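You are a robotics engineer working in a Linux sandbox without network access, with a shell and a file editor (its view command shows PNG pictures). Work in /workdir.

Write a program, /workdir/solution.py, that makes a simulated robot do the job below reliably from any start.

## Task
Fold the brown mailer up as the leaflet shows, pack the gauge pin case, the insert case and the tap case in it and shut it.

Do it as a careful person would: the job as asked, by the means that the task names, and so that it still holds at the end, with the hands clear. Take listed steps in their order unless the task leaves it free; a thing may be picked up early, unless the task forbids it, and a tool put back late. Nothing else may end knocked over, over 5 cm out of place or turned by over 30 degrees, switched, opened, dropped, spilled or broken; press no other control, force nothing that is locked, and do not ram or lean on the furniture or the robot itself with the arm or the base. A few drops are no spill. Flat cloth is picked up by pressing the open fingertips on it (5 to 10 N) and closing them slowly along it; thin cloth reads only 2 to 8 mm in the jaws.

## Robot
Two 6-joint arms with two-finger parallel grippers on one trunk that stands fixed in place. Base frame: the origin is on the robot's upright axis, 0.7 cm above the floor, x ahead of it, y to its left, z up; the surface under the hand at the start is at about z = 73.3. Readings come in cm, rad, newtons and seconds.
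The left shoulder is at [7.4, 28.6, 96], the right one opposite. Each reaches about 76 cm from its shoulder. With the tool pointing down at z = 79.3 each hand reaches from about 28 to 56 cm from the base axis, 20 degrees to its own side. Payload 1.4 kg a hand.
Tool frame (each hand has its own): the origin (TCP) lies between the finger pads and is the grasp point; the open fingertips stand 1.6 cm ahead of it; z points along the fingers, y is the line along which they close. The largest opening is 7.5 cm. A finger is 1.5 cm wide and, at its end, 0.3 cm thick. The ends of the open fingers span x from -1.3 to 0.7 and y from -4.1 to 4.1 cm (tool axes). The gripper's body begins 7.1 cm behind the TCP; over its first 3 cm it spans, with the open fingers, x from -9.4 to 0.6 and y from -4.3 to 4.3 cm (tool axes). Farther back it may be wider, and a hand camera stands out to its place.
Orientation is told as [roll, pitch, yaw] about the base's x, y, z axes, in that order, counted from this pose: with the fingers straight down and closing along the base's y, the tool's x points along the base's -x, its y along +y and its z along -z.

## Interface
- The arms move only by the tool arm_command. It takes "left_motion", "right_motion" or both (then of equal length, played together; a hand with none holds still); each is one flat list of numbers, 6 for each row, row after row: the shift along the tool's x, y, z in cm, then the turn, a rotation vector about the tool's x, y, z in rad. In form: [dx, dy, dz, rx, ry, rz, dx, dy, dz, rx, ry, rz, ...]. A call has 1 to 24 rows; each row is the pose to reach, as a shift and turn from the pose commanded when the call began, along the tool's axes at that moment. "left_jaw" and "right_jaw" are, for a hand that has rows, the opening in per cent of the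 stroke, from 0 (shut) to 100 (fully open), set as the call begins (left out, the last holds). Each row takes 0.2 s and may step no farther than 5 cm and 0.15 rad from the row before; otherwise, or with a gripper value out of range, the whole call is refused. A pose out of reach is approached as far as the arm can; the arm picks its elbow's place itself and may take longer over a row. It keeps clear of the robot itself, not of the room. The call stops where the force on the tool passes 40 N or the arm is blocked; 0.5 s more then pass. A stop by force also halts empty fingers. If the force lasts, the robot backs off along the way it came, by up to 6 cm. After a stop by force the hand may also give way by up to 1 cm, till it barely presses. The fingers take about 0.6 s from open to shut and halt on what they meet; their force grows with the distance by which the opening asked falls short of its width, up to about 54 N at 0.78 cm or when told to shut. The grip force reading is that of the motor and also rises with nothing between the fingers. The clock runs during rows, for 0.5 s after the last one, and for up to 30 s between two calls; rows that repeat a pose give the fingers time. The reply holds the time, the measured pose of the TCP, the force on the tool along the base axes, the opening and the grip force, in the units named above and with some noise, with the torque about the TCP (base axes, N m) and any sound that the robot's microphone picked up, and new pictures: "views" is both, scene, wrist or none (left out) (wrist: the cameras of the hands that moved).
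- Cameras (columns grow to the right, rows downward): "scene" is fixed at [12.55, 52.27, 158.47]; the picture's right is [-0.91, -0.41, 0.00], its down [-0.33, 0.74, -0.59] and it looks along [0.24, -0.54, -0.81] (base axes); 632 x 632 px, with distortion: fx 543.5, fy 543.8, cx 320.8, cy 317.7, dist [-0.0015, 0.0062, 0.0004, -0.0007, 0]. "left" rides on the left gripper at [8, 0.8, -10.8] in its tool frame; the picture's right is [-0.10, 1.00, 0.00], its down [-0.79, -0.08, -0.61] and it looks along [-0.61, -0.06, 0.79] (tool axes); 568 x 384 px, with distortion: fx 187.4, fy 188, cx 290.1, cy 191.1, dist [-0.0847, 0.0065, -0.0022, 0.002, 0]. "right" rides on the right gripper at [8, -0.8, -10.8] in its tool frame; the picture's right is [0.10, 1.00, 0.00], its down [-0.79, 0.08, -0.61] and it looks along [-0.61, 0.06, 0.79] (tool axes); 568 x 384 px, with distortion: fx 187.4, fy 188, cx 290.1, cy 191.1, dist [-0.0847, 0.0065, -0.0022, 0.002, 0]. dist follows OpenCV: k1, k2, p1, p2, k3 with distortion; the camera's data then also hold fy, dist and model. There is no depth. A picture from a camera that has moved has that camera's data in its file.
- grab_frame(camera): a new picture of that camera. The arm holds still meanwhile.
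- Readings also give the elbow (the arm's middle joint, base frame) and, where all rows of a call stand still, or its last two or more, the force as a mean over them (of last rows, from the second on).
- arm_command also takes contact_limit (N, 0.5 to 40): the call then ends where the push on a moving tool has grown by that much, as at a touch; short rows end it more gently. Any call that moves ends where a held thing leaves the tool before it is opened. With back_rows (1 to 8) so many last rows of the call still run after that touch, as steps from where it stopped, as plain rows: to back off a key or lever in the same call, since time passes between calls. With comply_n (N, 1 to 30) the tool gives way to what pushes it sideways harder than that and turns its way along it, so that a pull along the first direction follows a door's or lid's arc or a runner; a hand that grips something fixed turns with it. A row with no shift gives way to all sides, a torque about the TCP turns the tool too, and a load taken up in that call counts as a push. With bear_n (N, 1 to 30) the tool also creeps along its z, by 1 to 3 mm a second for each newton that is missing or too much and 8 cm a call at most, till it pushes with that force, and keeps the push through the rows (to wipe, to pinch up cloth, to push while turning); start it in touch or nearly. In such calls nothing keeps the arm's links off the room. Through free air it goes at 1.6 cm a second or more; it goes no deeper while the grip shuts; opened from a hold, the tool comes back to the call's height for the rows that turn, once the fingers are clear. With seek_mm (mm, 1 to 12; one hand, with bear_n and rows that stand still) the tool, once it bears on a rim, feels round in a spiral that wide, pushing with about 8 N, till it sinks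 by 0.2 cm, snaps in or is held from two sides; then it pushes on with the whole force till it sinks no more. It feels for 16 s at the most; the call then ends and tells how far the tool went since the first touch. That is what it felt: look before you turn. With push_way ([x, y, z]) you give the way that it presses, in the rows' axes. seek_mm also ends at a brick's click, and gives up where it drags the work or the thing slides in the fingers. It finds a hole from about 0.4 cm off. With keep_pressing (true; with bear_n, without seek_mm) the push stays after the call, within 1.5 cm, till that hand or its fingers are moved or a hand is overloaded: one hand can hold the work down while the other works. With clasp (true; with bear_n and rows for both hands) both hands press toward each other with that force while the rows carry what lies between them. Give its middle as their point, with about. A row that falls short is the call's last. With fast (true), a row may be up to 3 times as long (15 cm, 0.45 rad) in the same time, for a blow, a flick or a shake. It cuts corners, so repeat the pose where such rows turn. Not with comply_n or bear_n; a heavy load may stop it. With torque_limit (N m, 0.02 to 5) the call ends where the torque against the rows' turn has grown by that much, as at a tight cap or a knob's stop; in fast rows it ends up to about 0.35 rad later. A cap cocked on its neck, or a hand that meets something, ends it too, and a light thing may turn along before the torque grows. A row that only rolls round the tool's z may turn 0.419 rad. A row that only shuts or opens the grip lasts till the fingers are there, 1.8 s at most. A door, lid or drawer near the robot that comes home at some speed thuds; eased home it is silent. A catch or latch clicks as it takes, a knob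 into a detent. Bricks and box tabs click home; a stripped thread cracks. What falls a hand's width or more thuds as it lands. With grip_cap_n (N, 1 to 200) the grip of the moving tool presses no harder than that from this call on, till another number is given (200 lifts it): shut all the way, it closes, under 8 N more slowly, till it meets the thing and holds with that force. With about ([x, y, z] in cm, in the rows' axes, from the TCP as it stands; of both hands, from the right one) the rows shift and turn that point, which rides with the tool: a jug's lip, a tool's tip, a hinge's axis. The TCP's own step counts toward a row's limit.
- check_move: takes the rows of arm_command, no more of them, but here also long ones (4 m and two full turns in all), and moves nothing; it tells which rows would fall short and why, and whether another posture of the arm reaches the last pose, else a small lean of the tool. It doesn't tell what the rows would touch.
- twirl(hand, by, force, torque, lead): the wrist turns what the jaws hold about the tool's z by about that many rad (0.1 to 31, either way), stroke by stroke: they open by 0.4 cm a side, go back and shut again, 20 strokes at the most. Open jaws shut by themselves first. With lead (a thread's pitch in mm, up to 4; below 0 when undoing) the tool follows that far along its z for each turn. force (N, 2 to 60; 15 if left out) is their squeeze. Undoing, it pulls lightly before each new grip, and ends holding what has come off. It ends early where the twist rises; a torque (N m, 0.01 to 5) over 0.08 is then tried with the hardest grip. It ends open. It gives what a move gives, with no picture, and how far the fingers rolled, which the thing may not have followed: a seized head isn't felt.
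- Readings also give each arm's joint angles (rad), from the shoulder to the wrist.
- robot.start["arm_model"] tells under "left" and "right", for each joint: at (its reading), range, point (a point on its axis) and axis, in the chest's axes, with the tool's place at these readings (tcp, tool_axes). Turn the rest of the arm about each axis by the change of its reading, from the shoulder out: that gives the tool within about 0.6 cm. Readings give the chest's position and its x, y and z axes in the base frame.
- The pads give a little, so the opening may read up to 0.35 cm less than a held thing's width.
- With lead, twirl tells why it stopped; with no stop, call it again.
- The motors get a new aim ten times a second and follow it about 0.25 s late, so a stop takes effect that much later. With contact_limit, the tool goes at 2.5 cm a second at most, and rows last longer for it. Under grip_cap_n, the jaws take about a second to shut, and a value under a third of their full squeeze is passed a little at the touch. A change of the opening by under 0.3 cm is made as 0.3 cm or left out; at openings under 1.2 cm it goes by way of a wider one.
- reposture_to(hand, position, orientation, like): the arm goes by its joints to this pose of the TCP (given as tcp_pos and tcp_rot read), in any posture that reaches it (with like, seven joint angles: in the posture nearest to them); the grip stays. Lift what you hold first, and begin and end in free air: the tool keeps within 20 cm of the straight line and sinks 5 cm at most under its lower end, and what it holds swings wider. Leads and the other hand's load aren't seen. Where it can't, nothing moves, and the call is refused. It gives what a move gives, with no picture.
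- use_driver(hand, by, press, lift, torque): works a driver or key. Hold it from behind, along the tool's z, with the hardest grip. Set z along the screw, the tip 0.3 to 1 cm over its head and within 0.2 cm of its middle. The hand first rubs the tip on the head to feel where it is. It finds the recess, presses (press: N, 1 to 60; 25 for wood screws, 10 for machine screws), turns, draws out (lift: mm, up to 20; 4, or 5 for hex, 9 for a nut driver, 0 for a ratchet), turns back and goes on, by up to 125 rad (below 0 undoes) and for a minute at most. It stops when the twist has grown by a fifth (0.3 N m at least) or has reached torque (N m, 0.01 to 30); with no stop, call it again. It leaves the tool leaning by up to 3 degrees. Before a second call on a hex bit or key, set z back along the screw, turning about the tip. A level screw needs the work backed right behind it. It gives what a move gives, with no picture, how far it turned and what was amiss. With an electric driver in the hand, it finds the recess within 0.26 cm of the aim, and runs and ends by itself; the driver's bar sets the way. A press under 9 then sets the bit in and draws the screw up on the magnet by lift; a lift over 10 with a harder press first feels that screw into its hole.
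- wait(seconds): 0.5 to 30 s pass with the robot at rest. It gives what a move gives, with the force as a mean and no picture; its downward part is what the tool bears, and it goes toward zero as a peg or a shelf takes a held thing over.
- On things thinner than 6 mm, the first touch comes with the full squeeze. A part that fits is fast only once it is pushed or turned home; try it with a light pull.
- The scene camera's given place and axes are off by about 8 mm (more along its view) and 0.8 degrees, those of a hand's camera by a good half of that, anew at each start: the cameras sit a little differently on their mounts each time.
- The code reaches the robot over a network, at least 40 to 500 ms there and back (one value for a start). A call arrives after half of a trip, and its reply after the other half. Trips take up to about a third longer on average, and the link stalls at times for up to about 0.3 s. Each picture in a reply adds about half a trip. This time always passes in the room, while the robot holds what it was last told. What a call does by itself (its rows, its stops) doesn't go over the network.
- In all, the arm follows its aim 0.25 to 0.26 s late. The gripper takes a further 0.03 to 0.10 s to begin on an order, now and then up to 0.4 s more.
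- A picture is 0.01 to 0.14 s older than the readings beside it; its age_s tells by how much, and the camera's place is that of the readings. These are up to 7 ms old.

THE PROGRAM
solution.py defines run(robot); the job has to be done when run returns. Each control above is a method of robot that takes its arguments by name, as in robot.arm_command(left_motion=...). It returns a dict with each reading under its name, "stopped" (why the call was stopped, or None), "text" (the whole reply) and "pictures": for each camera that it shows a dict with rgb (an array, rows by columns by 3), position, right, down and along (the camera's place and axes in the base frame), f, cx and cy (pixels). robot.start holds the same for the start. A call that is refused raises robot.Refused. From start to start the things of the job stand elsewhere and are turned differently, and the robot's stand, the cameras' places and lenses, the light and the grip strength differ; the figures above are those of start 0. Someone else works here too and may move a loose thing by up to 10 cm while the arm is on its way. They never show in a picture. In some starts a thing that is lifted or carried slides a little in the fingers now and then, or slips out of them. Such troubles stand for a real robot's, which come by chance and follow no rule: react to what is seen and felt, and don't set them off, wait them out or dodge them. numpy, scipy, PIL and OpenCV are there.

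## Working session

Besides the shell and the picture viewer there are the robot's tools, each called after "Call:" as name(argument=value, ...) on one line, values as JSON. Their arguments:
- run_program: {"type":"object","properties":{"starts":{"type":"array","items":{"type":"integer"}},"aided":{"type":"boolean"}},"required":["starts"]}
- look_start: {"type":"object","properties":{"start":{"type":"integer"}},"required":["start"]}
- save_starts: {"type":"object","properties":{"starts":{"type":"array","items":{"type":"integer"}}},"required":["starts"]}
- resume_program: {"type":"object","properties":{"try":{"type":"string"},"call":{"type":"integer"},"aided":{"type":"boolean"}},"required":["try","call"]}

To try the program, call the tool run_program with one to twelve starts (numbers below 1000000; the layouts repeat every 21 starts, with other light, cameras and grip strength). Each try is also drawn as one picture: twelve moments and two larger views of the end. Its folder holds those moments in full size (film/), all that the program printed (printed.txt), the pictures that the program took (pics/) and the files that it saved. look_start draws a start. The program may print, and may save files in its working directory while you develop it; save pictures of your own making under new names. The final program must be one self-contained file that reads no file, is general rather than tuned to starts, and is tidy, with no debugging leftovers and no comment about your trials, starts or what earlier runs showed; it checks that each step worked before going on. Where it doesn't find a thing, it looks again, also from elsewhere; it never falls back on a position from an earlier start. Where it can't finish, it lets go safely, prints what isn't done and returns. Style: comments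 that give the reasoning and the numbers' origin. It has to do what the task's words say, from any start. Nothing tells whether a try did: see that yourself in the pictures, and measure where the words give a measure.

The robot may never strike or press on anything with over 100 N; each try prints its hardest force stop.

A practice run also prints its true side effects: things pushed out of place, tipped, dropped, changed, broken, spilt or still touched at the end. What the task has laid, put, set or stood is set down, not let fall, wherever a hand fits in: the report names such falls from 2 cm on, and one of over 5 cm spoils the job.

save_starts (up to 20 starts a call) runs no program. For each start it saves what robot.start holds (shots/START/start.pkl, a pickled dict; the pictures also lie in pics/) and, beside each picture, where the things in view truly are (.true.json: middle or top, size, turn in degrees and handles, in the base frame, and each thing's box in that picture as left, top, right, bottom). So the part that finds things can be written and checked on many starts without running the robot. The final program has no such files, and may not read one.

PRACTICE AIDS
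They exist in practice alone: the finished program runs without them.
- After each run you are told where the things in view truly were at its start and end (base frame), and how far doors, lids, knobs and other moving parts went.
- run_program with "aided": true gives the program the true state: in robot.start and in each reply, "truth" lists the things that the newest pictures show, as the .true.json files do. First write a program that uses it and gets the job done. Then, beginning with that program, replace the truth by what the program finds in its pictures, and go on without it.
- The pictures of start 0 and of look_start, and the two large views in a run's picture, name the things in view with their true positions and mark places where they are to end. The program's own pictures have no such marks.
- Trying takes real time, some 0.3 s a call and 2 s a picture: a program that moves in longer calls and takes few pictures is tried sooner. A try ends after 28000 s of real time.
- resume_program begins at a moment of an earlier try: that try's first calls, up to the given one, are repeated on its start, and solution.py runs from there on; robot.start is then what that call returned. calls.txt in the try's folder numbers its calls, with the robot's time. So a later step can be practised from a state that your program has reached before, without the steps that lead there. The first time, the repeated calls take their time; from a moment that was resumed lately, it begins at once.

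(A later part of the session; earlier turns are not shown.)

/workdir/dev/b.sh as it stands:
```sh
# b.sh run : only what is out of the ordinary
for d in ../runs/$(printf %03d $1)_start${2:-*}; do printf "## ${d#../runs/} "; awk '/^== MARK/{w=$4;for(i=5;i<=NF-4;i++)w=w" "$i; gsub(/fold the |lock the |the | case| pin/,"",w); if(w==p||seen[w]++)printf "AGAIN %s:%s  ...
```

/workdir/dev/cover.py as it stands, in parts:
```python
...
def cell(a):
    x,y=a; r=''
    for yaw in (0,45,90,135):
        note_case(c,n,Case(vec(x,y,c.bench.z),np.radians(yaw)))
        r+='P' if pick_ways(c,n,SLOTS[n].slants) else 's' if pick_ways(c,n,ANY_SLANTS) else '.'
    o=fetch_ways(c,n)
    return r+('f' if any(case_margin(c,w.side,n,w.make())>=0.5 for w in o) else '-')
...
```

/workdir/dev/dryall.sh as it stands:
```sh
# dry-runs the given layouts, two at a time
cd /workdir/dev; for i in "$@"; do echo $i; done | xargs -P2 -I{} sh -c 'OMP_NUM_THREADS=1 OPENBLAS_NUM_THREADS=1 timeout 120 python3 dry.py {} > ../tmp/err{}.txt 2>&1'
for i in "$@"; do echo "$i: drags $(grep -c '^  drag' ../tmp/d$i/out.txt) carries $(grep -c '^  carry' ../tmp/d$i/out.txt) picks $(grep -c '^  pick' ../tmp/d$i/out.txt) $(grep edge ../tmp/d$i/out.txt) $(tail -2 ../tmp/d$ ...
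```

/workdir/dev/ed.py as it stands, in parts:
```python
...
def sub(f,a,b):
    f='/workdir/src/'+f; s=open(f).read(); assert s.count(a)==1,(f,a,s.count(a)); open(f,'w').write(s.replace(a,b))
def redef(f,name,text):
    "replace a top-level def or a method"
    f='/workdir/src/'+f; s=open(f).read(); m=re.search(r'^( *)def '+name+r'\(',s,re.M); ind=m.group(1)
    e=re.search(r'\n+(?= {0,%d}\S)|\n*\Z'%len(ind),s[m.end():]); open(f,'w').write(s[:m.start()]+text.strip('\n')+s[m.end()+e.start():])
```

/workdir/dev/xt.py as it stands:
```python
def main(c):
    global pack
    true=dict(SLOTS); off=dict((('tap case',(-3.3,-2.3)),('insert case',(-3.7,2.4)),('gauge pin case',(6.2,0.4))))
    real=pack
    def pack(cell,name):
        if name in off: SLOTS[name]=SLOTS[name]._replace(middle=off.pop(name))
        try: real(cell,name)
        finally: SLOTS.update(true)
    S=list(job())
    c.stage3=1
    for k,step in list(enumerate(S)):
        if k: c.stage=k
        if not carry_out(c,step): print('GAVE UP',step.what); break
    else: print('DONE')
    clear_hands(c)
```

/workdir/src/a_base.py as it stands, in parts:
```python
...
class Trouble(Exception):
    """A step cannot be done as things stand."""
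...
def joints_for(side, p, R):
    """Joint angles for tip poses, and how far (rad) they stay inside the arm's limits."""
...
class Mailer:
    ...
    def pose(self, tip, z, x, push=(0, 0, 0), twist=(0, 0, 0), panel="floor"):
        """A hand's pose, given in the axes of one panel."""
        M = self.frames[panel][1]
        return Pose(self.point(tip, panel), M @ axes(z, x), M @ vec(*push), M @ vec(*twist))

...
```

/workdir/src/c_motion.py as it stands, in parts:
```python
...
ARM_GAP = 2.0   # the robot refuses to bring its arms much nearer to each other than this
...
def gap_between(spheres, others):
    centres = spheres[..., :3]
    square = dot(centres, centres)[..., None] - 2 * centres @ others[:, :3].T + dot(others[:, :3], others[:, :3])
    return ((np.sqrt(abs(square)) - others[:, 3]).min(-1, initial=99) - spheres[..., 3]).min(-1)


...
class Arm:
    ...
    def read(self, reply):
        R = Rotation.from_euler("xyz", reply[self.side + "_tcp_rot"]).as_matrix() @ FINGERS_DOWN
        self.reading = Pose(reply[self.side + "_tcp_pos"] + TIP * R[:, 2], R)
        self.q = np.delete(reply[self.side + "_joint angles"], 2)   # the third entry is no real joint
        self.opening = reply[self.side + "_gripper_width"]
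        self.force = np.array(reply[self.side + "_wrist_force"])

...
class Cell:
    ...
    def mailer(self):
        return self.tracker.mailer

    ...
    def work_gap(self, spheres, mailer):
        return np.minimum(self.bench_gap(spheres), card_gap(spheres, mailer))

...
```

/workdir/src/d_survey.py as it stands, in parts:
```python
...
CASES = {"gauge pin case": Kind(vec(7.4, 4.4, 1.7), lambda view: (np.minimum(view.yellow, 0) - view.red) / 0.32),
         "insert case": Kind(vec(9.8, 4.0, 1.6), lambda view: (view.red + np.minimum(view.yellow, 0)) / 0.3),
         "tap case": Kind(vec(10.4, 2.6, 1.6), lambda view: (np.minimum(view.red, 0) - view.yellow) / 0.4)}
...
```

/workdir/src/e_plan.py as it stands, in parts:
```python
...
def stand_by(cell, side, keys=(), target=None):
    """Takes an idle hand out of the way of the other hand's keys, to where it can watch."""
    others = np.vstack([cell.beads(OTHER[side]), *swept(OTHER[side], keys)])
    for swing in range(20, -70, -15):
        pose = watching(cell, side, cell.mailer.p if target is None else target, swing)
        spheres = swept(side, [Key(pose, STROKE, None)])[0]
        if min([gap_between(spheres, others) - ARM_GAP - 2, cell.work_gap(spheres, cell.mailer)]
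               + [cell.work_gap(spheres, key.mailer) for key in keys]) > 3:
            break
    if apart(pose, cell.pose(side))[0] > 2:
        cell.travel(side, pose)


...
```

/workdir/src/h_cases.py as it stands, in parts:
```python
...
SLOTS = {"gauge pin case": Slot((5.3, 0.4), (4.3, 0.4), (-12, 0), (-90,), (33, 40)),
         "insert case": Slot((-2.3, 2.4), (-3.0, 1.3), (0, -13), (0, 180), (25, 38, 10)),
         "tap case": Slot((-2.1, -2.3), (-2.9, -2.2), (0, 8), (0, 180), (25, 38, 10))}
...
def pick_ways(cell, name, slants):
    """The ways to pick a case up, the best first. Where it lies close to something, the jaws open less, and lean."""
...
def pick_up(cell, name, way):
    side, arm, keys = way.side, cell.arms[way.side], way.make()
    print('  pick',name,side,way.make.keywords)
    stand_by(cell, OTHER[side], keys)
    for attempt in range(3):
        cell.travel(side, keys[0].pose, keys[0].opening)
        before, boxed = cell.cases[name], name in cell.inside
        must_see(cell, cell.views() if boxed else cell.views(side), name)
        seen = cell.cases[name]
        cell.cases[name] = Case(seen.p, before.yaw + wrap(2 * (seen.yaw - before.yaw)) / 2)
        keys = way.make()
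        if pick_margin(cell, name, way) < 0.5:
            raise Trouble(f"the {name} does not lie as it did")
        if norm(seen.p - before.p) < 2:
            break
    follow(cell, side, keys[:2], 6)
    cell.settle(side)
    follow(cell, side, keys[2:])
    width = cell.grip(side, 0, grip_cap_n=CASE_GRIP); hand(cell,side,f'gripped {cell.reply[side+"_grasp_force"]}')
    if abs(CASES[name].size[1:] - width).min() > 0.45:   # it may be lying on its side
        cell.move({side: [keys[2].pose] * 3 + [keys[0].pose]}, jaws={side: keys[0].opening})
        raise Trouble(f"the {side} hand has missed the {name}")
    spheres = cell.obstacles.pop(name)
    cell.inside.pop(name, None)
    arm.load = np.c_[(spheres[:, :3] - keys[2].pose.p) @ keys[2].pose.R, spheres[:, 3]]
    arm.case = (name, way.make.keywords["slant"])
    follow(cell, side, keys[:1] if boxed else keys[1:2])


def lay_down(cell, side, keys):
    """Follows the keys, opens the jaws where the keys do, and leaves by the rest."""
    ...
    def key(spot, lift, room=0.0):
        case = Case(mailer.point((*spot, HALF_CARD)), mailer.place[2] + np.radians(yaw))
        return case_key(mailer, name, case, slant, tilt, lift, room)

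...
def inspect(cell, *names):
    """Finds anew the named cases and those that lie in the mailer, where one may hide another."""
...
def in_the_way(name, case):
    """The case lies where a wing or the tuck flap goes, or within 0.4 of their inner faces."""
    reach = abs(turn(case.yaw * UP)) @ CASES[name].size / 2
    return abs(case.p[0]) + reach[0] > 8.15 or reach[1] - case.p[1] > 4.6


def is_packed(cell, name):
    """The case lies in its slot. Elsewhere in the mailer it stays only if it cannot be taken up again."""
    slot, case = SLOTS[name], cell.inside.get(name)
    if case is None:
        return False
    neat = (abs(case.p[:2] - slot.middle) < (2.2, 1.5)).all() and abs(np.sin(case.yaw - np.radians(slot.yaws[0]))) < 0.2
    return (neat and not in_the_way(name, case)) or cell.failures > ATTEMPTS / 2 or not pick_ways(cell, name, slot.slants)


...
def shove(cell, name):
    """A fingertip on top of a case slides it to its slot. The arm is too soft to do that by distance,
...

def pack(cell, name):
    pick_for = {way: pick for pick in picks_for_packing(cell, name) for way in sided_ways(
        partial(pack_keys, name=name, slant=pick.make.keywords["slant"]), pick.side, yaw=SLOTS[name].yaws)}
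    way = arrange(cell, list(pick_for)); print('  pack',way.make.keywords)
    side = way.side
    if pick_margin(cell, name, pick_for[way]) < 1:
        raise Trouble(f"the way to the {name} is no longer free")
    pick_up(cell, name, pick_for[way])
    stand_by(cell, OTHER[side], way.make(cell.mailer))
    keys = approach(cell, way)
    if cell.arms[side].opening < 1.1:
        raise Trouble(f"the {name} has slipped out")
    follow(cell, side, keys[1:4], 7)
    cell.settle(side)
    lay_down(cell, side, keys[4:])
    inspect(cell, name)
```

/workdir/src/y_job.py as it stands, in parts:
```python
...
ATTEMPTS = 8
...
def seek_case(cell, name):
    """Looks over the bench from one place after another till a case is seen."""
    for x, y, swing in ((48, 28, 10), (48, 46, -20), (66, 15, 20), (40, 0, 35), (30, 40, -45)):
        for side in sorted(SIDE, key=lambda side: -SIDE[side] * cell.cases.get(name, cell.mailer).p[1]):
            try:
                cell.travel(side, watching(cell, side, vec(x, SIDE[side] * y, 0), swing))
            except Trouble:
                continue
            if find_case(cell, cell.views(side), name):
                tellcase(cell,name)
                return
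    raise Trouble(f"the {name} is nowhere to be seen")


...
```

```bash
cd /workdir/dev; cat > e1.py <<'EOF'
exec(open('ed.py').read())
redef('h_cases.py','is_packed','''def in_slot(name, case):
    slot = SLOTS[name]
    return (abs(case.p[:2] - slot.middle) < (2.2, 1.5)).all() and abs(np.sin(case.yaw - np.radians(slot.yaws[0]))) < 0.2


def is_packed(cell, name):
    """Elsewhere in the mailer than in its slot, a case stays only if it cannot be taken up again."""
    case = cell.inside.get(name)
    if case is None or cell.failures > ATTEMPTS / 2:
        return case is not None
    return not in_the_way(name, case) and (in_slot(name, case) or not pick_ways(cell, name, SLOTS[name].slants))
''')
sub('h_cases.py','def pack(cell, name):\n','def put_in(cell, name):\n')
sub('h_cases.py','''    lay_down(cell, side, keys[4:])
    inspect(cell, name)''','''    lay_down(cell, side, keys[4:])


def pack(cell, name):
    """A case that is only a little off its place is slid there, since the jaws might tip it so near a
    wall. On a slippery bench the mailer slides instead, so the fourth try takes the case up all the same."""
    case = cell.inside.get(name)
    if case and ((in_slot(name, case) and cell.failures != 3) or not pick_ways(cell, name, SLOTS[name].slants)):
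        shove(cell, name)
    else:
        put_in(cell, name)
    inspect(cell, name)''')
sub('h_cases.py','''    if abs(CASES[name].size[1:] - width).min() > 0.45:''','''    cell.inside.pop(name, None)
    if abs(CASES[name].size[1:] - width).min() > 0.45:''')
sub('h_cases.py','''    spheres = cell.obstacles.pop(name)
    cell.inside.pop(name, None)
''','''    spheres = cell.obstacles.pop(name)
''')
sub('e_plan.py','''        if min([gap_between(spheres, others) - ARM_GAP - 2, cell.work_gap(spheres, cell.mailer)]
               + [cell.work_gap(spheres, key.mailer) for key in keys]) > 3:
            break''','''        gaps = [cell.work_gap(spheres, shape) for shape in (cell.mailer, *(key.mailer for key in keys))]
        if min(*gaps, gap_between(spheres, others) - ARM_GAP - 2) > 3 and joints_for(side, pose.p, pose.R)[1] > 0:
            break''')
sub('y_job.py','''    raise Trouble(f"the {name} is nowhere to be seen")''','''    if cell.mailer.angles["front wall"] < 70:
        raise Trouble(f"the {name} is nowhere to be seen")
    inspect(cell, name)''')
sub('y_job.py','from one place after another till a case is seen','from one place after another, and last behind the mailer\'s walls, till a case is seen')
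EOF
python3 e1.py; python3 mk.py xt.py; sh dryall.sh 0 2>&1 | tail -30; grep -n "def look" -A22 ../src/d_survey.py
```

```text
0: drags 1 carries 7 picks 7   edge 22.5 0.0 leaflet 69.0 DONE == MARK 662 end t 1341.399999999997 cpu 40 
212:def look(cell, *doubts, shift=0.4):
213-    """Brings the mailer's state up to date. It may have slid by `shift`, and each doubt lists the
214-    settings that some creases may have. Where it isn't there, it is sought farther afield."""
215-    tracker, views = cell.tracker, cell.views()
216-    steady = ~swinging(name for folds in doubts for name in folds[0])
217-    before, results = (tracker.x, tracker.P), []
218-    for reach, swing in ((shift, 0.1 * shift), (13, 0.8)):
219-        tracker.x, tracker.P = before[0].copy(), before[1].copy()
220-        tracker.refresh()
221-        place = tracker.search_place(views, reach, swing, steady) if reach >= 1 else tracker.part("place")
222-        tracker.reset(tracker.AT["place"], place, min(reach, 2) * vec(1, 1, 0.08))
223-        for folds in doubts:
224-            tracker.choose(views, folds)
225-        results.append((tracker.fit(views, WIDE[1 + (reach < 1):]), tracker.x, tracker.P))
226-        if results[-1][0] > 0.6:
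227-            break
228-    cell.match, tracker.x, tracker.P = max(results, key=lambda result: result[0])
229-    tracker.refresh()
230-    for name, case in list(cell.inside.items()):
231-        note_case(cell, name, Case(cell.mailer.point(case.p), case.yaw + cell.mailer.place[2]))
232-    return views
```

Call:
run_program(starts=[130,133,134,145], aided=true)

```text
start 130: the program ran to its end; ended at 1640 s after 922 calls; force stops 0; side effects: none; picture: runs/068_start130/film.png
truly, at the start (base frame, cm): brown mailer middle [27.7, -5.7, 73.2], turned -96.0 degrees; gauge pin case middle [47.8, -45.3, 73.9], turned 22.0 degrees; brown mailer inside top [28.1, -5.8, 73.4], turned -96.0 degrees; insert case middle [49.3, 24.4, 73.9], turned -136.0 degrees; tap case middle [29.8, -37.5, 73.9], turned -122.0 degrees; brown mailer left outer wall middle [29.1, 7.0, 73.2], turned to -0.0 degrees (shut 90.0, open 0.0); brown mailer left wall top middle [29.5, 10.2, 73.2], turned to 0.0 degrees (shut 90.0, open 0.0); brown mailer left front ear middle [20.9, 7.0, 73.2], turned to -0.0 degrees (shut 90.0, open 0.0); brown mailer left back ear middle [37.2, 5.2, 73.2], turned to 0.0 degrees (shut 90.0, open 0.0); brown mailer left inner wall middle [29.8, 13.3, 73.2], turned to 0.0 degrees (shut 90.0, open 0.0); brown mailer front wall middle [19.5, -4.8, 73.2], turned to -0.0 degrees (shut 90.0, open 0.0); brown mailer back wall middle [36.0, -6.6, 73.2], turned to -0.0 degrees (shut 90.0, open 0.0); brown mailer right inner wall middle [25.7, -24.8, 73.2], turned to 0.0 degrees (shut 90.0, open 0.0); brown mailer right wall top middle [26.0, -21.6, 73.2], turned to 0.0 degrees (shut 90.0, open 0.0); brown mailer right back ear middle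 [34.6, -18.4, 73.2], turned to 0.0 degrees (shut 90.0, open 0.0); brown mailer left lid wing middle [45.3, 3.2, 73.2], turned to 0.0 degrees (shut 90.0, open 0.0)
truly, at the end (base frame, cm): brown mailer left wall top middle [34.1, 11.3, 79.0], turned to 86.6 degrees (shut 90.0, open 0.0); brown mailer left lid wing middle [34.5, 10.4, 76.7], turned to 93.8 degrees (shut 90.0, open 0.0); brown mailer left outer wall middle [34.0, 11.6, 76.1], turned to 89.5 degrees (shut 90.0, open 0.0); brown mailer left inner wall middle [34.2, 10.9, 76.2], turned to 92.7 degrees (shut 90.0, open 0.0); brown mailer right wall top middle [39.9, -6.9, 79.0], turned to 86.9 degrees (shut 90.0, open 0.0); brown mailer lid middle [37.0, 2.2, 78.8], turned to 91.3 degrees (shut 90.0, open 0.0); brown mailer right outer wall middle [40.0, -7.2, 76.1], turned to 89.5 degrees (shut 90.0, open 0.0); brown mailer back wall middle [42.1, 3.8, 76.1], turned to 91.2 degrees (shut 90.0, open 0.0); brown mailer right inner wall middle [39.8, -6.5, 76.2], turned to 92.4 degrees (shut 90.0, open 0.0); brown mailer front wall middle [31.8, 0.6, 76.1], turned to 89.2 degrees (shut 90.0, open 0.0)
truly, parts that move: brown mailer left outer wall turns from 90 (shut) to 0 (open) degrees: -0 at the start, -0 to 90.4 on the way, 89.5 at the end; brown mailer left wall top turns from 90 (shut) to 0 (open) degrees: 0 at the start, -0.1 to 99.4 on the way, 86.6 at the end; brown mailer left front ear turns from 90 (shut) to 0 (open) degrees: -0 at the start, -47 to 152 on the way, 89.5 at the end; brown mailer left back ear turns from 90 (shut) to 0 (open) degrees: 0 at the start, -35.5 to 148.2 on the way, 89.5 at the end; brown mailer left inner wall turns from 90 (shut) to 0 (open) degrees: 0 at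 the start, 0 to 95.7 on the way, 92.7 at the end; brown mailer front wall turns from 90 (shut) to 0 (open) degrees: -0 at the start, -0 to 153 on the way, 89.2 at the end; brown mailer back wall turns from 90 (shut) to 0 (open) degrees: -0 at the start, -0.1 to 149.8 on the way, 91.2 at the end; brown mailer right inner wall turns from 90 (shut) to 0 (open) degrees: 0 at the start, 0 to 93.2 on the way, 92.4 at the end

start 133: the program ran to its end; ended at 1812 s after 960 calls; force stops 0; side effects: none; picture: runs/068_start133/film.png
truly, at the start (base frame, cm): brown mailer middle [40.5, 16.7, 74.3], turned -151.0 degrees; gauge pin case middle [25.6, -16.3, 75.0], turned -16.0 degrees; brown mailer inside top [40.7, 16.3, 74.5], turned -151.0 degrees; insert case middle [31.9, 38.1, 75.0], turned 30.0 degrees; tap case middle [46.2, -20.6, 75.0], turned 15.0 degrees; brown mailer front wall middle [36.5, 24.0, 74.3], turned to 0.0 degrees (shut 90.0, open 0.0); brown mailer right front ear middle [26.2, 18.2, 74.3], turned to -0.0 degrees (shut 90.0, open 0.0); brown mailer right back ear middle [34.0, 3.8, 74.3], turned to 0.0 degrees (shut 90.0, open 0.0); brown mailer right inner wall middle [23.7, 7.5, 74.3], turned to 0.0 degrees (shut 90.0, open 0.0); brown mailer right lid wing middle [38.9, -3.0, 74.3], turned to 0.0 degrees (shut 90.0, open 0.0); brown mailer right wall top middle [26.5, 9.0, 74.3], turned to 0.0 degrees (shut 90.0, open 0.0); brown mailer right outer wall middle [29.3, 10.6, 74.3], turned to -0.0 degrees (shut 90.0, open 0.0); brown mailer left front ear middle [47.0, 29.6, 74.3], turned to -0.0 degrees (shut 90.0, open 0.0); brown mailer back wall middle [44.5, 9.4, 74.3], turned to -0.0 degrees (shut 90.0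, open 0.0); brown mailer left outer wall middle [51.7, 22.8, 74.3], turned to -0.0 degrees (shut 90.0, open 0.0); brown mailer lid middle [48.4, 2.3, 74.3], turned to -0.0 degrees (shut 90.0, open 0.0)
truly, at the end (base frame, cm): brown mailer left wall top middle [32.2, 10.1, 80.2], turned to 88.1 degrees (shut 90.0, open 0.0); brown mailer right wall top middle [38.1, -8.0, 80.1], turned to 91.1 degrees (shut 90.0, open 0.0); brown mailer left outer wall middle [32.1, 10.4, 77.3], turned to 89.5 degrees (shut 90.0, open 0.0); brown mailer left inner wall middle [32.3, 9.7, 77.3], turned to 91.2 degrees (shut 90.0, open 0.0); brown mailer right outer wall middle [38.2, -8.4, 77.3], turned to 89.5 degrees (shut 90.0, open 0.0); brown mailer right lid wing middle [37.9, -7.2, 77.8], turned to 91.7 degrees (shut 90.0, open 0.0); brown mailer right inner wall middle [38.0, -7.7, 77.3], turned to 88.2 degrees (shut 90.0, open 0.0); brown mailer lid middle [35.2, 1.0, 79.9], turned to 91.4 degrees (shut 90.0, open 0.0); brown mailer back wall middle [40.2, 2.7, 77.3], turned to 91.2 degrees (shut 90.0, open 0.0); brown mailer front wall middle [30.0, -0.7, 77.2], turned to 89.3 degrees (shut 90.0, open 0.0); brown mailer tuck flap middle [30.3, -0.6, 77.1], turned to 88.2 degrees (shut 90.0, open 0.0); leaflet middle [75.3, -4.8, 87.5], turned -82.0 degrees
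truly, parts that move: brown mailer front wall turns from 90 (shut) to 0 (open) degrees: 0 at the start, 0 to 152 on the way, 89.3 at the end; brown mailer right front ear turns from 90 (shut) to 0 (open) degrees: -0 at the start, -43.2 to 156 on the way, 89.5 at the end; brown mailer right back ear turns from 90 (shut) to 0 (open) degrees: 0 at the start, -39.8 to 154.8 on the way, 89.5 at the end; brown mailer right inner wall turns from 90 (shut) to 0 (open) degrees: 0 at the start, 0 to 91.2 on the way, 88.2 at the end; brown mailer right lid wing turns from 90 (shut) to 0 (open) degrees: 0 at the start, -30.4 to 158 on the way, 91.7 at the end; brown mailer right wall top turns from 90 (shut) to 0 (open) degrees: 0 at the start, 0 to 99.1 on the way, 91.1 at the end; brown mailer right outer wall turns from 90 (shut) to 0 (open) degrees: -0 at the start, -0 to 90.5 on the way, 89.5 at the end; brown mailer left front ear turns from 90 (shut) to 0 (open) degrees: -0 at the start, -43.2 to 146.9 on the way, 89.5 at the end

start 134: the program ran to its end; ended at 1630 s after 926 calls; force stops 0; side effects: none; picture: runs/068_start134/film.png
truly, at the start (base frame, cm): brown mailer middle [50.5, 20.1, 73.7], turned 149.0 degrees; gauge pin case middle [54.7, -11.8, 74.4], turned 59.0 degrees; brown mailer inside top [50.2, 19.7, 73.8], turned 149.0 degrees; insert case middle [41.1, 57.1, 74.3], turned -113.0 degrees; tap case middle [43.3, -17.5, 74.3], turned -109.0 degrees; brown mailer tuck flap middle [37.8, -0.6, 73.7], turned to -0.0 degrees (shut 90.0, open 0.0); brown mailer right inner wall middle [34.1, 30.1, 73.7], turned to 0.0 degrees (shut 90.0, open 0.0); brown mailer right wall top middle [36.8, 28.4, 73.7], turned to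 0.0 degrees (shut 90.0, open 0.0); brown mailer right back ear middle [36.1, 19.3, 73.7], turned to 0.0 degrees (shut 90.0, open 0.0); brown mailer right outer wall middle [39.6, 26.7, 73.7], turned to -0.0 degrees (shut 90.0, open 0.0); brown mailer right lid wing middle [32.6, 11.7, 73.7], turned to 0.0 degrees (shut 90.0, open 0.0); brown mailer lid middle [41.9, 6.1, 73.7], turned to -0.0 degrees (shut 90.0, open 0.0); brown mailer right front ear middle [44.6, 33.2, 73.7], turned to -0.0 degrees (shut 90.0, open 0.0); brown mailer left lid wing middle [51.1, 0.4, 73.7], turned to 0.0 degrees (shut 90.0, open 0.0); brown mailer back wall middle [46.1, 13.0, 73.7], turned to -0.0 degrees (shut 90.0, open 0.0); brown mailer front wall middle [54.8, 27.1, 73.7], turned to 0.0 degrees (shut 90.0, open 0.0)
truly, at the end (base frame, cm): brown mailer right wall top middle [41.0, -20.5, 79.5], turned to 85.4 degrees (shut 90.0, open 0.0); brown mailer lid middle [41.4, -11.0, 79.3], turned to 91.2 degrees (shut 90.0, open 0.0); brown mailer right lid wing middle [41.1, -19.6, 77.1], turned to 91.8 degrees (shut 90.0, open 0.0); brown mailer right inner wall middle [41.0, -20.1, 76.7], turned to 93.9 degrees (shut 90.0, open 0.0); brown mailer right outer wall middle [41.0, -20.8, 76.6], turned to 89.5 degrees (shut 90.0, open 0.0); brown mailer front wall middle [35.9, -10.8, 76.6], turned to 89.2 degrees (shut 90.0, open 0.0); brown mailer tuck flap middle [36.2, -10.8, 76.5], turned to 88.3 degrees (shut 90.0, open 0.0); brown mailer back wall middle [46.7, -11.2, 76.6], turned to 91.3 degrees (shut 90.0, open 0.0); brown mailer left wall top middle [41.7, -1.5, 79.5], turned to 80.8 degrees (shut 90.0, open 0.0); brown mailer left inner wall middle [41.7, -1.9, 76.8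], turned to 98.4 degrees (shut 90.0, open 0.0); brown mailer left outer wall middle [41.7, -1.1, 76.6], turned to 89.6 degrees (shut 90.0, open 0.0)
truly, parts that move: brown mailer tuck flap turns from 90 (shut) to 0 (open) degrees: -0 at the start, -14.3 to 124.9 on the way, 88.3 at the end; brown mailer right inner wall turns from 90 (shut) to 0 (open) degrees: 0 at the start, 0 to 95.8 on the way, 93.9 at the end; brown mailer right wall top turns from 90 (shut) to 0 (open) degrees: 0 at the start, 0 to 99 on the way, 85.4 at the end; brown mailer right back ear turns from 90 (shut) to 0 (open) degrees: 0 at the start, -27.7 to 150.9 on the way, 89.5 at the end; brown mailer right outer wall turns from 90 (shut) to 0 (open) degrees: -0 at the start, -0 to 90.5 on the way, 89.5 at the end; brown mailer right lid wing turns from 90 (shut) to 0 (open) degrees: 0 at the start, -18.4 to 156.4 on the way, 91.8 at the end; brown mailer lid turns from 90 (shut) to 0 (open) degrees: -0 at the start, -24.1 to 91.3 on the way, 91.2 at the end; brown mailer right front ear turns from 90 (shut) to 0 (open) degrees: -0 at the start, -48.7 to 156.7 on the way, 89.5 at the end

start 145: the program ran to its end; ended at 1620 s after 991 calls; force stops 0; side effects: none; picture: runs/068_start145/film.png
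truly, at the start (base frame, cm): brown mailer middle [54.4, 13.4, 74.0], turned 79.0 degrees; gauge pin case middle [74.8, -13.5, 74.7], turned 152.0 degrees; brown mailer inside top [54.1, 13.5, 74.1], turned 79.0 degrees; insert case middle [68.8, 40.6, 74.6], turned -118.0 degrees; tap case middle [49.3, -22.0, 74.6], turned 66.0 degrees; brown mailer tuck flap middle [30.7, 18.1, 74.0], turned to -0.0 degrees (shut 90.0, open 0.0); brown mailer lid middle [38.3, 16.6, 74.0], turned to -0.0 degrees (shut 90.0, open 0.0); brown mailer left lid wing middle [36.2, 6.0, 74.0], turned to 0.0 degrees (shut 90.0, open 0.0); brown mailer right lid wing middle [40.3, 27.2, 74.0], turned to 0.0 degrees (shut 90.0, open 0.0); brown mailer back wall middle [46.3, 15.0, 74.0], turned to -0.0 degrees (shut 90.0, open 0.0); brown mailer left back ear middle [44.1, 3.3, 74.0], turned to 0.0 degrees (shut 90.0, open 0.0); brown mailer right back ear middle [48.7, 26.6, 74.0], turned to 0.0 degrees (shut 90.0, open 0.0); brown mailer left outer wall middle [52.0, 0.9, 74.0], turned to -0.0 degrees (shut 90.0, open 0.0); brown mailer right outer wall middle [56.9, 25.9, 74.0], turned to -0.0 degrees (shut 90.0, open 0.0); brown mailer left wall top middle [51.3, -2.3, 74.0], turned to 0.0 degrees (shut 90.0, open 0.0); brown mailer right wall top middle [57.5, 29.1, 74.0], turned to 0.0 degrees (shut 90.0, open 0.0)
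truly, at the end (base frame, cm): brown mailer right wall top middle [39.8, -12.5, 79.8], turned to 87.9 degrees (shut 90.0, open 0.0); brown mailer right lid wing middle [40.6, -12.1, 77.4], turned to 92.0 degrees (shut 90.0, open 0.0); brown mailer right outer wall middle [39.5, -12.7, 76.9], turned to 89.5 degrees (shut 90.0, open 0.0); brown mailer lid middle [48.0, -7.8, 79.6], turned to 91.5 degrees (shut 90.0, open 0.0); brown mailer back wall middle [50.7, -12.4, 76.9], turned to 91.1 degrees (shut 90.0, open 0.0); brown mailer front wall middle [45.3, -3.0, 76.9], turned to 89.4 degrees (shut 90.0, open 0.0); brown mailer left wall top middle [56.2, -2.9, 79.8], turned to 88.3 degrees (shut 90.0, open 0.0); brown mailer left lid wing middle [55.6, -3.4, 77.4], turned to 90.5 degrees (shut 90.0, open 0.0); brown mailer left inner wall middle [55.9, -3.1, 77.0], turned to 91.0 degrees (shut 90.0, open 0.0); brown mailer left outer wall middle [56.5, -2.8, 76.9], turned to 89.5 degrees (shut 90.0, open 0.0)
truly, parts that move: brown mailer tuck flap turns from 90 (shut) to 0 (open) degrees: -0 at the start, -15.7 to 117.4 on the way, 88.1 at the end; brown mailer lid turns from 90 (shut) to 0 (open) degrees: -0 at the start, -36.5 to 91.5 on the way, 91.5 at the end; brown mailer left lid wing turns from 90 (shut) to 0 (open) degrees: 0 at the start, -0.7 to 156.9 on the way, 90.5 at the end; brown mailer right lid wing turns from 90 (shut) to 0 (open) degrees: 0 at the start, -17.3 to 157 on the way, 92 at the end; brown mailer back wall turns from 90 (shut) to 0 (open) degrees: -0 at the start, -0 to 147.9 on the way, 91.1 at the end; brown mailer left back ear turns from 90 (shut) to 0 (open) degrees: 0 at the start, -27.8 to 147.1 on the way, 89.5 at the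 end; brown mailer right back ear turns from 90 (shut) to 0 (open) degrees: 0 at the start, -27.5 to 149.6 on the way, 89.5 at the end; brown mailer left outer wall turns from 90 (shut) to 0 (open) degrees: -0 at the start, -1.1 to 90.4 on the way, 89.5 at the end
```

```bash
cd /workdir; for r in 130 133 134 145; do echo "#### $r"; awk '/MARK.*lock the right/{f=1} f' runs/068_start$r/out.txt | grep "^  in \|^  pick\|^  shove\|TROUBLE\|^[a-z]\|GAVE\|^  lid\|nudge" | cut -c1-120; done; cd dev; sh b.sh 68 | cut -c1-200
```

```text
#### 130
  pick gauge pin case right {'slant': 33, 'flip': 3.141592653589793, 'tilt': 0, 'room': 2.6}
  in 585  gau [5.9 0.6] 91 ([5.9 0.5] 91) ins [-45.7   9.9] 110 tap [43.9 -8.3] 105
  pick insert case left {'slant': 10, 'flip': 3.141592653589793, 'tilt': 0, 'room': 2.6}
  in 646  gau [5.9 0.6] 91 ([6.  0.5] 91) ins [-3.3  2.2] 1 ([-3.   2.1] 2) tap [ 39.7 -22.6] 86
pack the tap case: the mailer is not where it was
TROUBLE 20 ['carry_out', 'pack', 'pack', 'put_in', 'arrange', 'carry', 'approach']
  pick tap case right {'slant': 10, 'flip': 3.141592653589793, 'tilt': 0, 'room': 2.6}
  in 719  gau [5.9 0.5] 90 ([6.  0.6] 93) ins [-3.3  2.2] 0 ([-3.1  2.2] -0) tap [-2.  -2.4] 0 ([-1.8 -2.4] -1)
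  shove gauge pin case right {'spot': array([5.99, 0.57, 1.85]), 'lean': 15, 'camera': (1, 0, 0)}
  in 738  gau [4.8 0.3] 90 ([4.8 0.4] 89) ins [-3.3  2.2] 0 ([-3.2  2.3] -1) tap [-2.6 -2.6] 0 ([-2.5 -2.6] 0)
  in 893  gau [4.7 0.3] 90 ([4.9 0.4] 89) ins [-3.3  2.2] 0 ([-3.1  2.3] -0) tap [-2.7 -2.5] 0 ([-2.6 -2.4] -0)
  lid left {'lean': 20, 'camera': -1, 'firm': 3.5}
#### 133
  pick gauge pin case right {'slant': 0, 'flip': 3.141592653589793, 'tilt': 0, 'room': 2.6}
  pick gauge pin case right {'slant': 33, 'flip': 3.141592653589793, 'tilt': 0, 'room': 2.6}
  in 574  gau [6.  1.2] 88 ([5.9 1.2] 88) ins [-45.   -9.2] -17 tap [45.1  3.6] 68
  shove gauge pin case left {'spot': array([5.85, 1.19, 1.85]), 'lean': 15, 'camera': (-1, 0, 0)}
  in 603  gau [6.  1.1] 88 ([5.8 1.3] 89) ins [-45.3  -8.4] -18 tap [45.   2.9] 67
  pick insert case left {'slant': 10, 'flip': 3.141592653589793, 'tilt': 0, 'room': 2.6}
  in 655  gau [6.  1.1] 88 ([5.9 1.3] 87) ins [-3.6  2. ] 0 ([-3.6  2. ] 1) tap [ 44.3 -10.6] 50
  shove insert case right {'spot': array([-3.61,  2.02,  1.75]), 'lean': 15, 'camera': (1, 0, 0)}
  in 681  gau [6.  1.1] 88 ([5.8 1.3] 90) ins [-2.1  2.6] -1 ([-2.1  2.7] -4) tap [ 44.3 -10.6] 50
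  pick tap case right {'slant': 10, 'flip': 3.141592653589793, 'tilt': 0, 'room': 2.6}
  in 743  gau [5.9 1.2] 88 ([5.9 1.2] 89) ins [-2.2  2.6] -1 ([-2.1  2.7] -2) tap [-3.3 -2.2] 0 ([-3.3 -2.1] -0)
  shove tap case right {'spot': array([-3.27, -2.12,  1.75]), 'lean': 15, 'camera': (1, 0, 0)}
  in 779  gau [5.9 1.2] 88 ([5.8 1.2] 86) ins [-2.2  2.6] -1 ([-2.2  2.7] -2) tap [-1.8 -1.9] -1 ([-1.7 -1.9] -1)
  shove gauge pin case right {'spot': array([5.81, 1.2 , 1.85]), 'lean': 15, 'camera': (1, 0, 0)}
  in 808  gau [5.2 0.4] 89 ([5.3 0.4] 87) ins [-2.2  2.6] -1 ([-2.2  2.8] -3) tap [-2.3 -2. ] -2 ([-2.4 -2. ] -2)
  in 932  gau [5.1 0.3] 89 ([5.1 0.3] 89) ins [-2.1  2.6] -1 ([-2.2  2.8] -2) tap [-2.3 -2.2] -2 ([-2.3 -2.1] -3)
  lid right {'lean': -20, 'camera': -1, 'firm': 3.5}
#### 134
  pick gauge pin case right {'slant': 33, 'flip': 3.141592653589793, 'tilt': 0, 'room': 2.6}
  in 585  gau [5.9 0.6] 88 ([5.8 0.6] 88) ins [-56.6   1.9] -28 tap [44.  -5.3] 16
  pick insert case left {'slant': 10, 'flip': 3.141592653589793, 'tilt': 0, 'room': 2.6}
  in 649  gau [5.9 0.5] 87 ([5.8 0.6] 89) ins [-3.8  2. ] -1 ([-3.7  2. ] -1) tap [ 40.6 -19.2] -1
  shove insert case right {'spot': array([-3.73,  2.  ,  1.75]), 'lean': 15, 'camera': (1, 0, 0)}
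  in 675  gau [5.9 0.6] 88 ([5.7 0.6] 90) ins [-2.4  2.3] -2 ([-2.5  2.4] -2) tap [ 40.9 -18.6] 0
  pick tap case right {'slant': 10, 'flip': 3.141592653589793, 'tilt': 0, 'room': 2.6}
  in 729  gau [5.9 0.6] 88 ([5.8 0.6] 89) ins [-2.4  2.4] -2 ([-2.4  2.5] -3) tap [-2.8 -2.6] 0 ([-2.8 -2.6] -2)
  in 872  gau [5.9 0.7] 88 ([5.9 0.6] 87) ins [-2.4  2.4] -1 ([-2.4  2.6] -4) tap [-2.8 -2.6] 0 ([-2.8 -2.5] -0)
  shove gauge pin case right {'spot': array([5.88, 0.6 , 1.85]), 'lean': 30, 'camera': (1, 0, 0)}
  in 895  gau [5.5 1.1] 89 ([5.5 1.1] 88) ins [-2.5  2.3] -1 ([-2.4  2.7] -4) tap [-2.8 -2.7] 0 ([-2.8 -2.5] 1)
  lid right {'lean': -20, 'camera': -1, 'firm': 3.5}
#### 145
  pick gauge pin case right {'slant': 40, 'flip': 3.141592653589793, 'tilt': 0, 'room': 2.6}
  in 612  gau [5.6 0.1] 90 ([5.6 0.2] 90) ins [-38.9  27.6] -31 tap [45.3  4.1] 71
  pick insert case left {'slant': 38, 'flip': 3.141592653589793, 'tilt': 13, 'room': 1.2}
  in 668  gau [5.6 0.1] 90 ([5.6 0.1] 90) ins [-3.6  2.1] 2 ([-3.4  2.2] 0) tap [39.7 -9.8] 56
  shove insert case right {'spot': array([-3.41,  2.16,  1.75]), 'lean': 30, 'camera': (1, 0, 0)}
  in 698  gau [5.7 0. ] 90 ([5.6 0.1] 91) ins [-2.7  2.3] 1 ([-2.7  2.1] 3) tap [39.8 -9.8] 56
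  pick tap case right {'slant': 25, 'flip': 3.141592653589793, 'tilt': 0, 'room': 2.6}
  in 756  gau [5.7 0.1] 90 ([5.6 0.2] 91) ins [-2.7  2.2] 2 ([-2.8  2.2] 2) tap [-3.6 -2.3] 0 ([-3.7 -2.2] 0)
  shove tap case left {'spot': array([-3.69, -2.25,  1.75]), 'lean': 15, 'camera': (1, 0, 0)}
  in 784  gau [5.7 0.1] 90 ([5.6 0.1] 90) ins [-2.7  2.2] 2 ([-2.7  2.2] 1) tap [-1.9 -2.2] -1 ([-1.9 -2.2] -1)
  in 959  gau [5.6 0.1] 89 ([5.6 0.1] 94) ins [-2.9  2.2] 2 ([-2.9  2.2] 1) tap [-2.  -2.2] -1 ([-2.  -2.2] -1)
  lid right {'lean': 20, 'camera': 1, 'firm': 3.5}
## 068_start130 
  (646) pack the tap case: the mailer is not where it was <pack, pack, put_in, arrange, carry, approach] AGAIN 738:pack gauge |  DONE  carry 9 drag 2 pick 5 shove 1
## 068_start133 AGAIN 603:pack gauge | AGAIN 681:pack insert | AGAIN 779:pack tap | AGAIN 808:pack gauge |  DONE  carry 6 drag 1 pick 6 shove 4 fetch 1
## 068_start134 
  !! 490 stopped in row 5 (left hand): the held thing left the tool; the commanded pose is
  !! 536 stopped in row 4 (right hand): the held thing left the tool; the commanded pose iAGAIN 675:pack insert |  DONE  carry 7 drag 2 pick 5 shove 2
## 068_start145 AGAIN 109:pry front wall up | AGAIN 698:pack insert | AGAIN 784:pack tap |  DONE  carry 10 drag 2 pick 4 shove 2 fetch 1
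```

```bash
cd /workdir; cp -r src bak/src068; cat dev/fin.py; python3 dev/fin.py; wc solution.py; grep -n "print(\|#dbg\|tell\b\|tell(\|snap(\|hand(cell\|mark(\|globals\|traceback\|open(\|truth\|cmatch\|import " solution.py; python3 -m pyflakes solution.py 2>&1 | head; awk 'length>120' solution.py | wc -l; awk 'length>130' solution.py | wc -l; sed -n 1,60p solution.py
```

```text
# builds the tidy solution.py: src without debug statements
import glob,re
out=[]
for l in ''.join(open(f).read() for f in sorted(glob.glob('/workdir/src/[a-z]_*.py'))).split('\n'):
    D=r"(print\('(  |TROUBLE)|tell\(cell|hand\(cell|snap\(cell|tellcase\(cell|mark\(cell)"
    if re.match(r"\s*"+D,l) or l.endswith('#dbg'): continue
    out.append(re.sub(r"; "+D+".*","",l))
s='\n'.join(out); compile(s,'s','exec'); open('/workdir/solution.py','w').write(s); print(len(out),'lines; longest',max(map(len,out)))
2580 lines; longest 137
  2579  16448 127939 solution.py
5:import itertools
6:import re
7:from collections import namedtuple
8:from contextlib import suppress
9:from functools import partial
11:import cv2
12:import numpy as np
13:from scipy.spatial.transform import Rotation
349:    def footprint(self, point):
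500:    """A Kalman filter over all that the pictures can tell.
1157:            seen *= (1 - facing[..., 0] * sample(others, outer)) * min(0.6 / view.footprint(near), 1)
1420:    also tell a flap's angle best. Returns the keys for the mailer as it now lies."""
2445:    # On a shut mailer so many edges run side by side that the panels' shades tell more than a fit.
2566:            print(f"{step.what}: {trouble}")
2579:    print("Not done: " + "; ".join(undone) if undone else "The mailer is packed and shut.")
python3.13: No module named pyflakes
22
2
"""Folds a flat mailer, packs three cases in it and shuts it.

Lengths are in cm, forces in N, joint angles in rad and crease angles in degrees.
"""
import itertools
import re
from collections import namedtuple
from contextlib import suppress
from functools import partial

import cv2
import numpy as np
from scipy.spatial.transform import Rotation

UP = np.array([0.0, 0.0, 1.0])
SIDE = {"left": 1, "right": -1}
OTHER = {"left": "right", "right": "left"}


class Trouble(Exception):
    """A step cannot be done as things stand."""


# ------------------------------------------------------------------ geometry

def vec(*parts):
    return np.array(parts, float)


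def unit(v):
    v = np.asarray(v, float)
    return v / (np.linalg.norm(v, axis=-1, keepdims=True) + 1e-12)


def norm(v):
    return np.linalg.norm(v, axis=-1)


def dot(a, b):
    return (a * b).sum(-1)


def sind(a):
    return np.sin(np.radians(a))


def cosd(a):
    return np.cos(np.radians(a))


def wrap(a):
    return (a + np.pi) % (2 * np.pi) - np.pi


def turn(rotvec):
    return Rotation.from_rotvec(rotvec).as_matrix()


def turn_of(matrix):
    return Rotation.from_matrix(matrix).as_rotvec()
```

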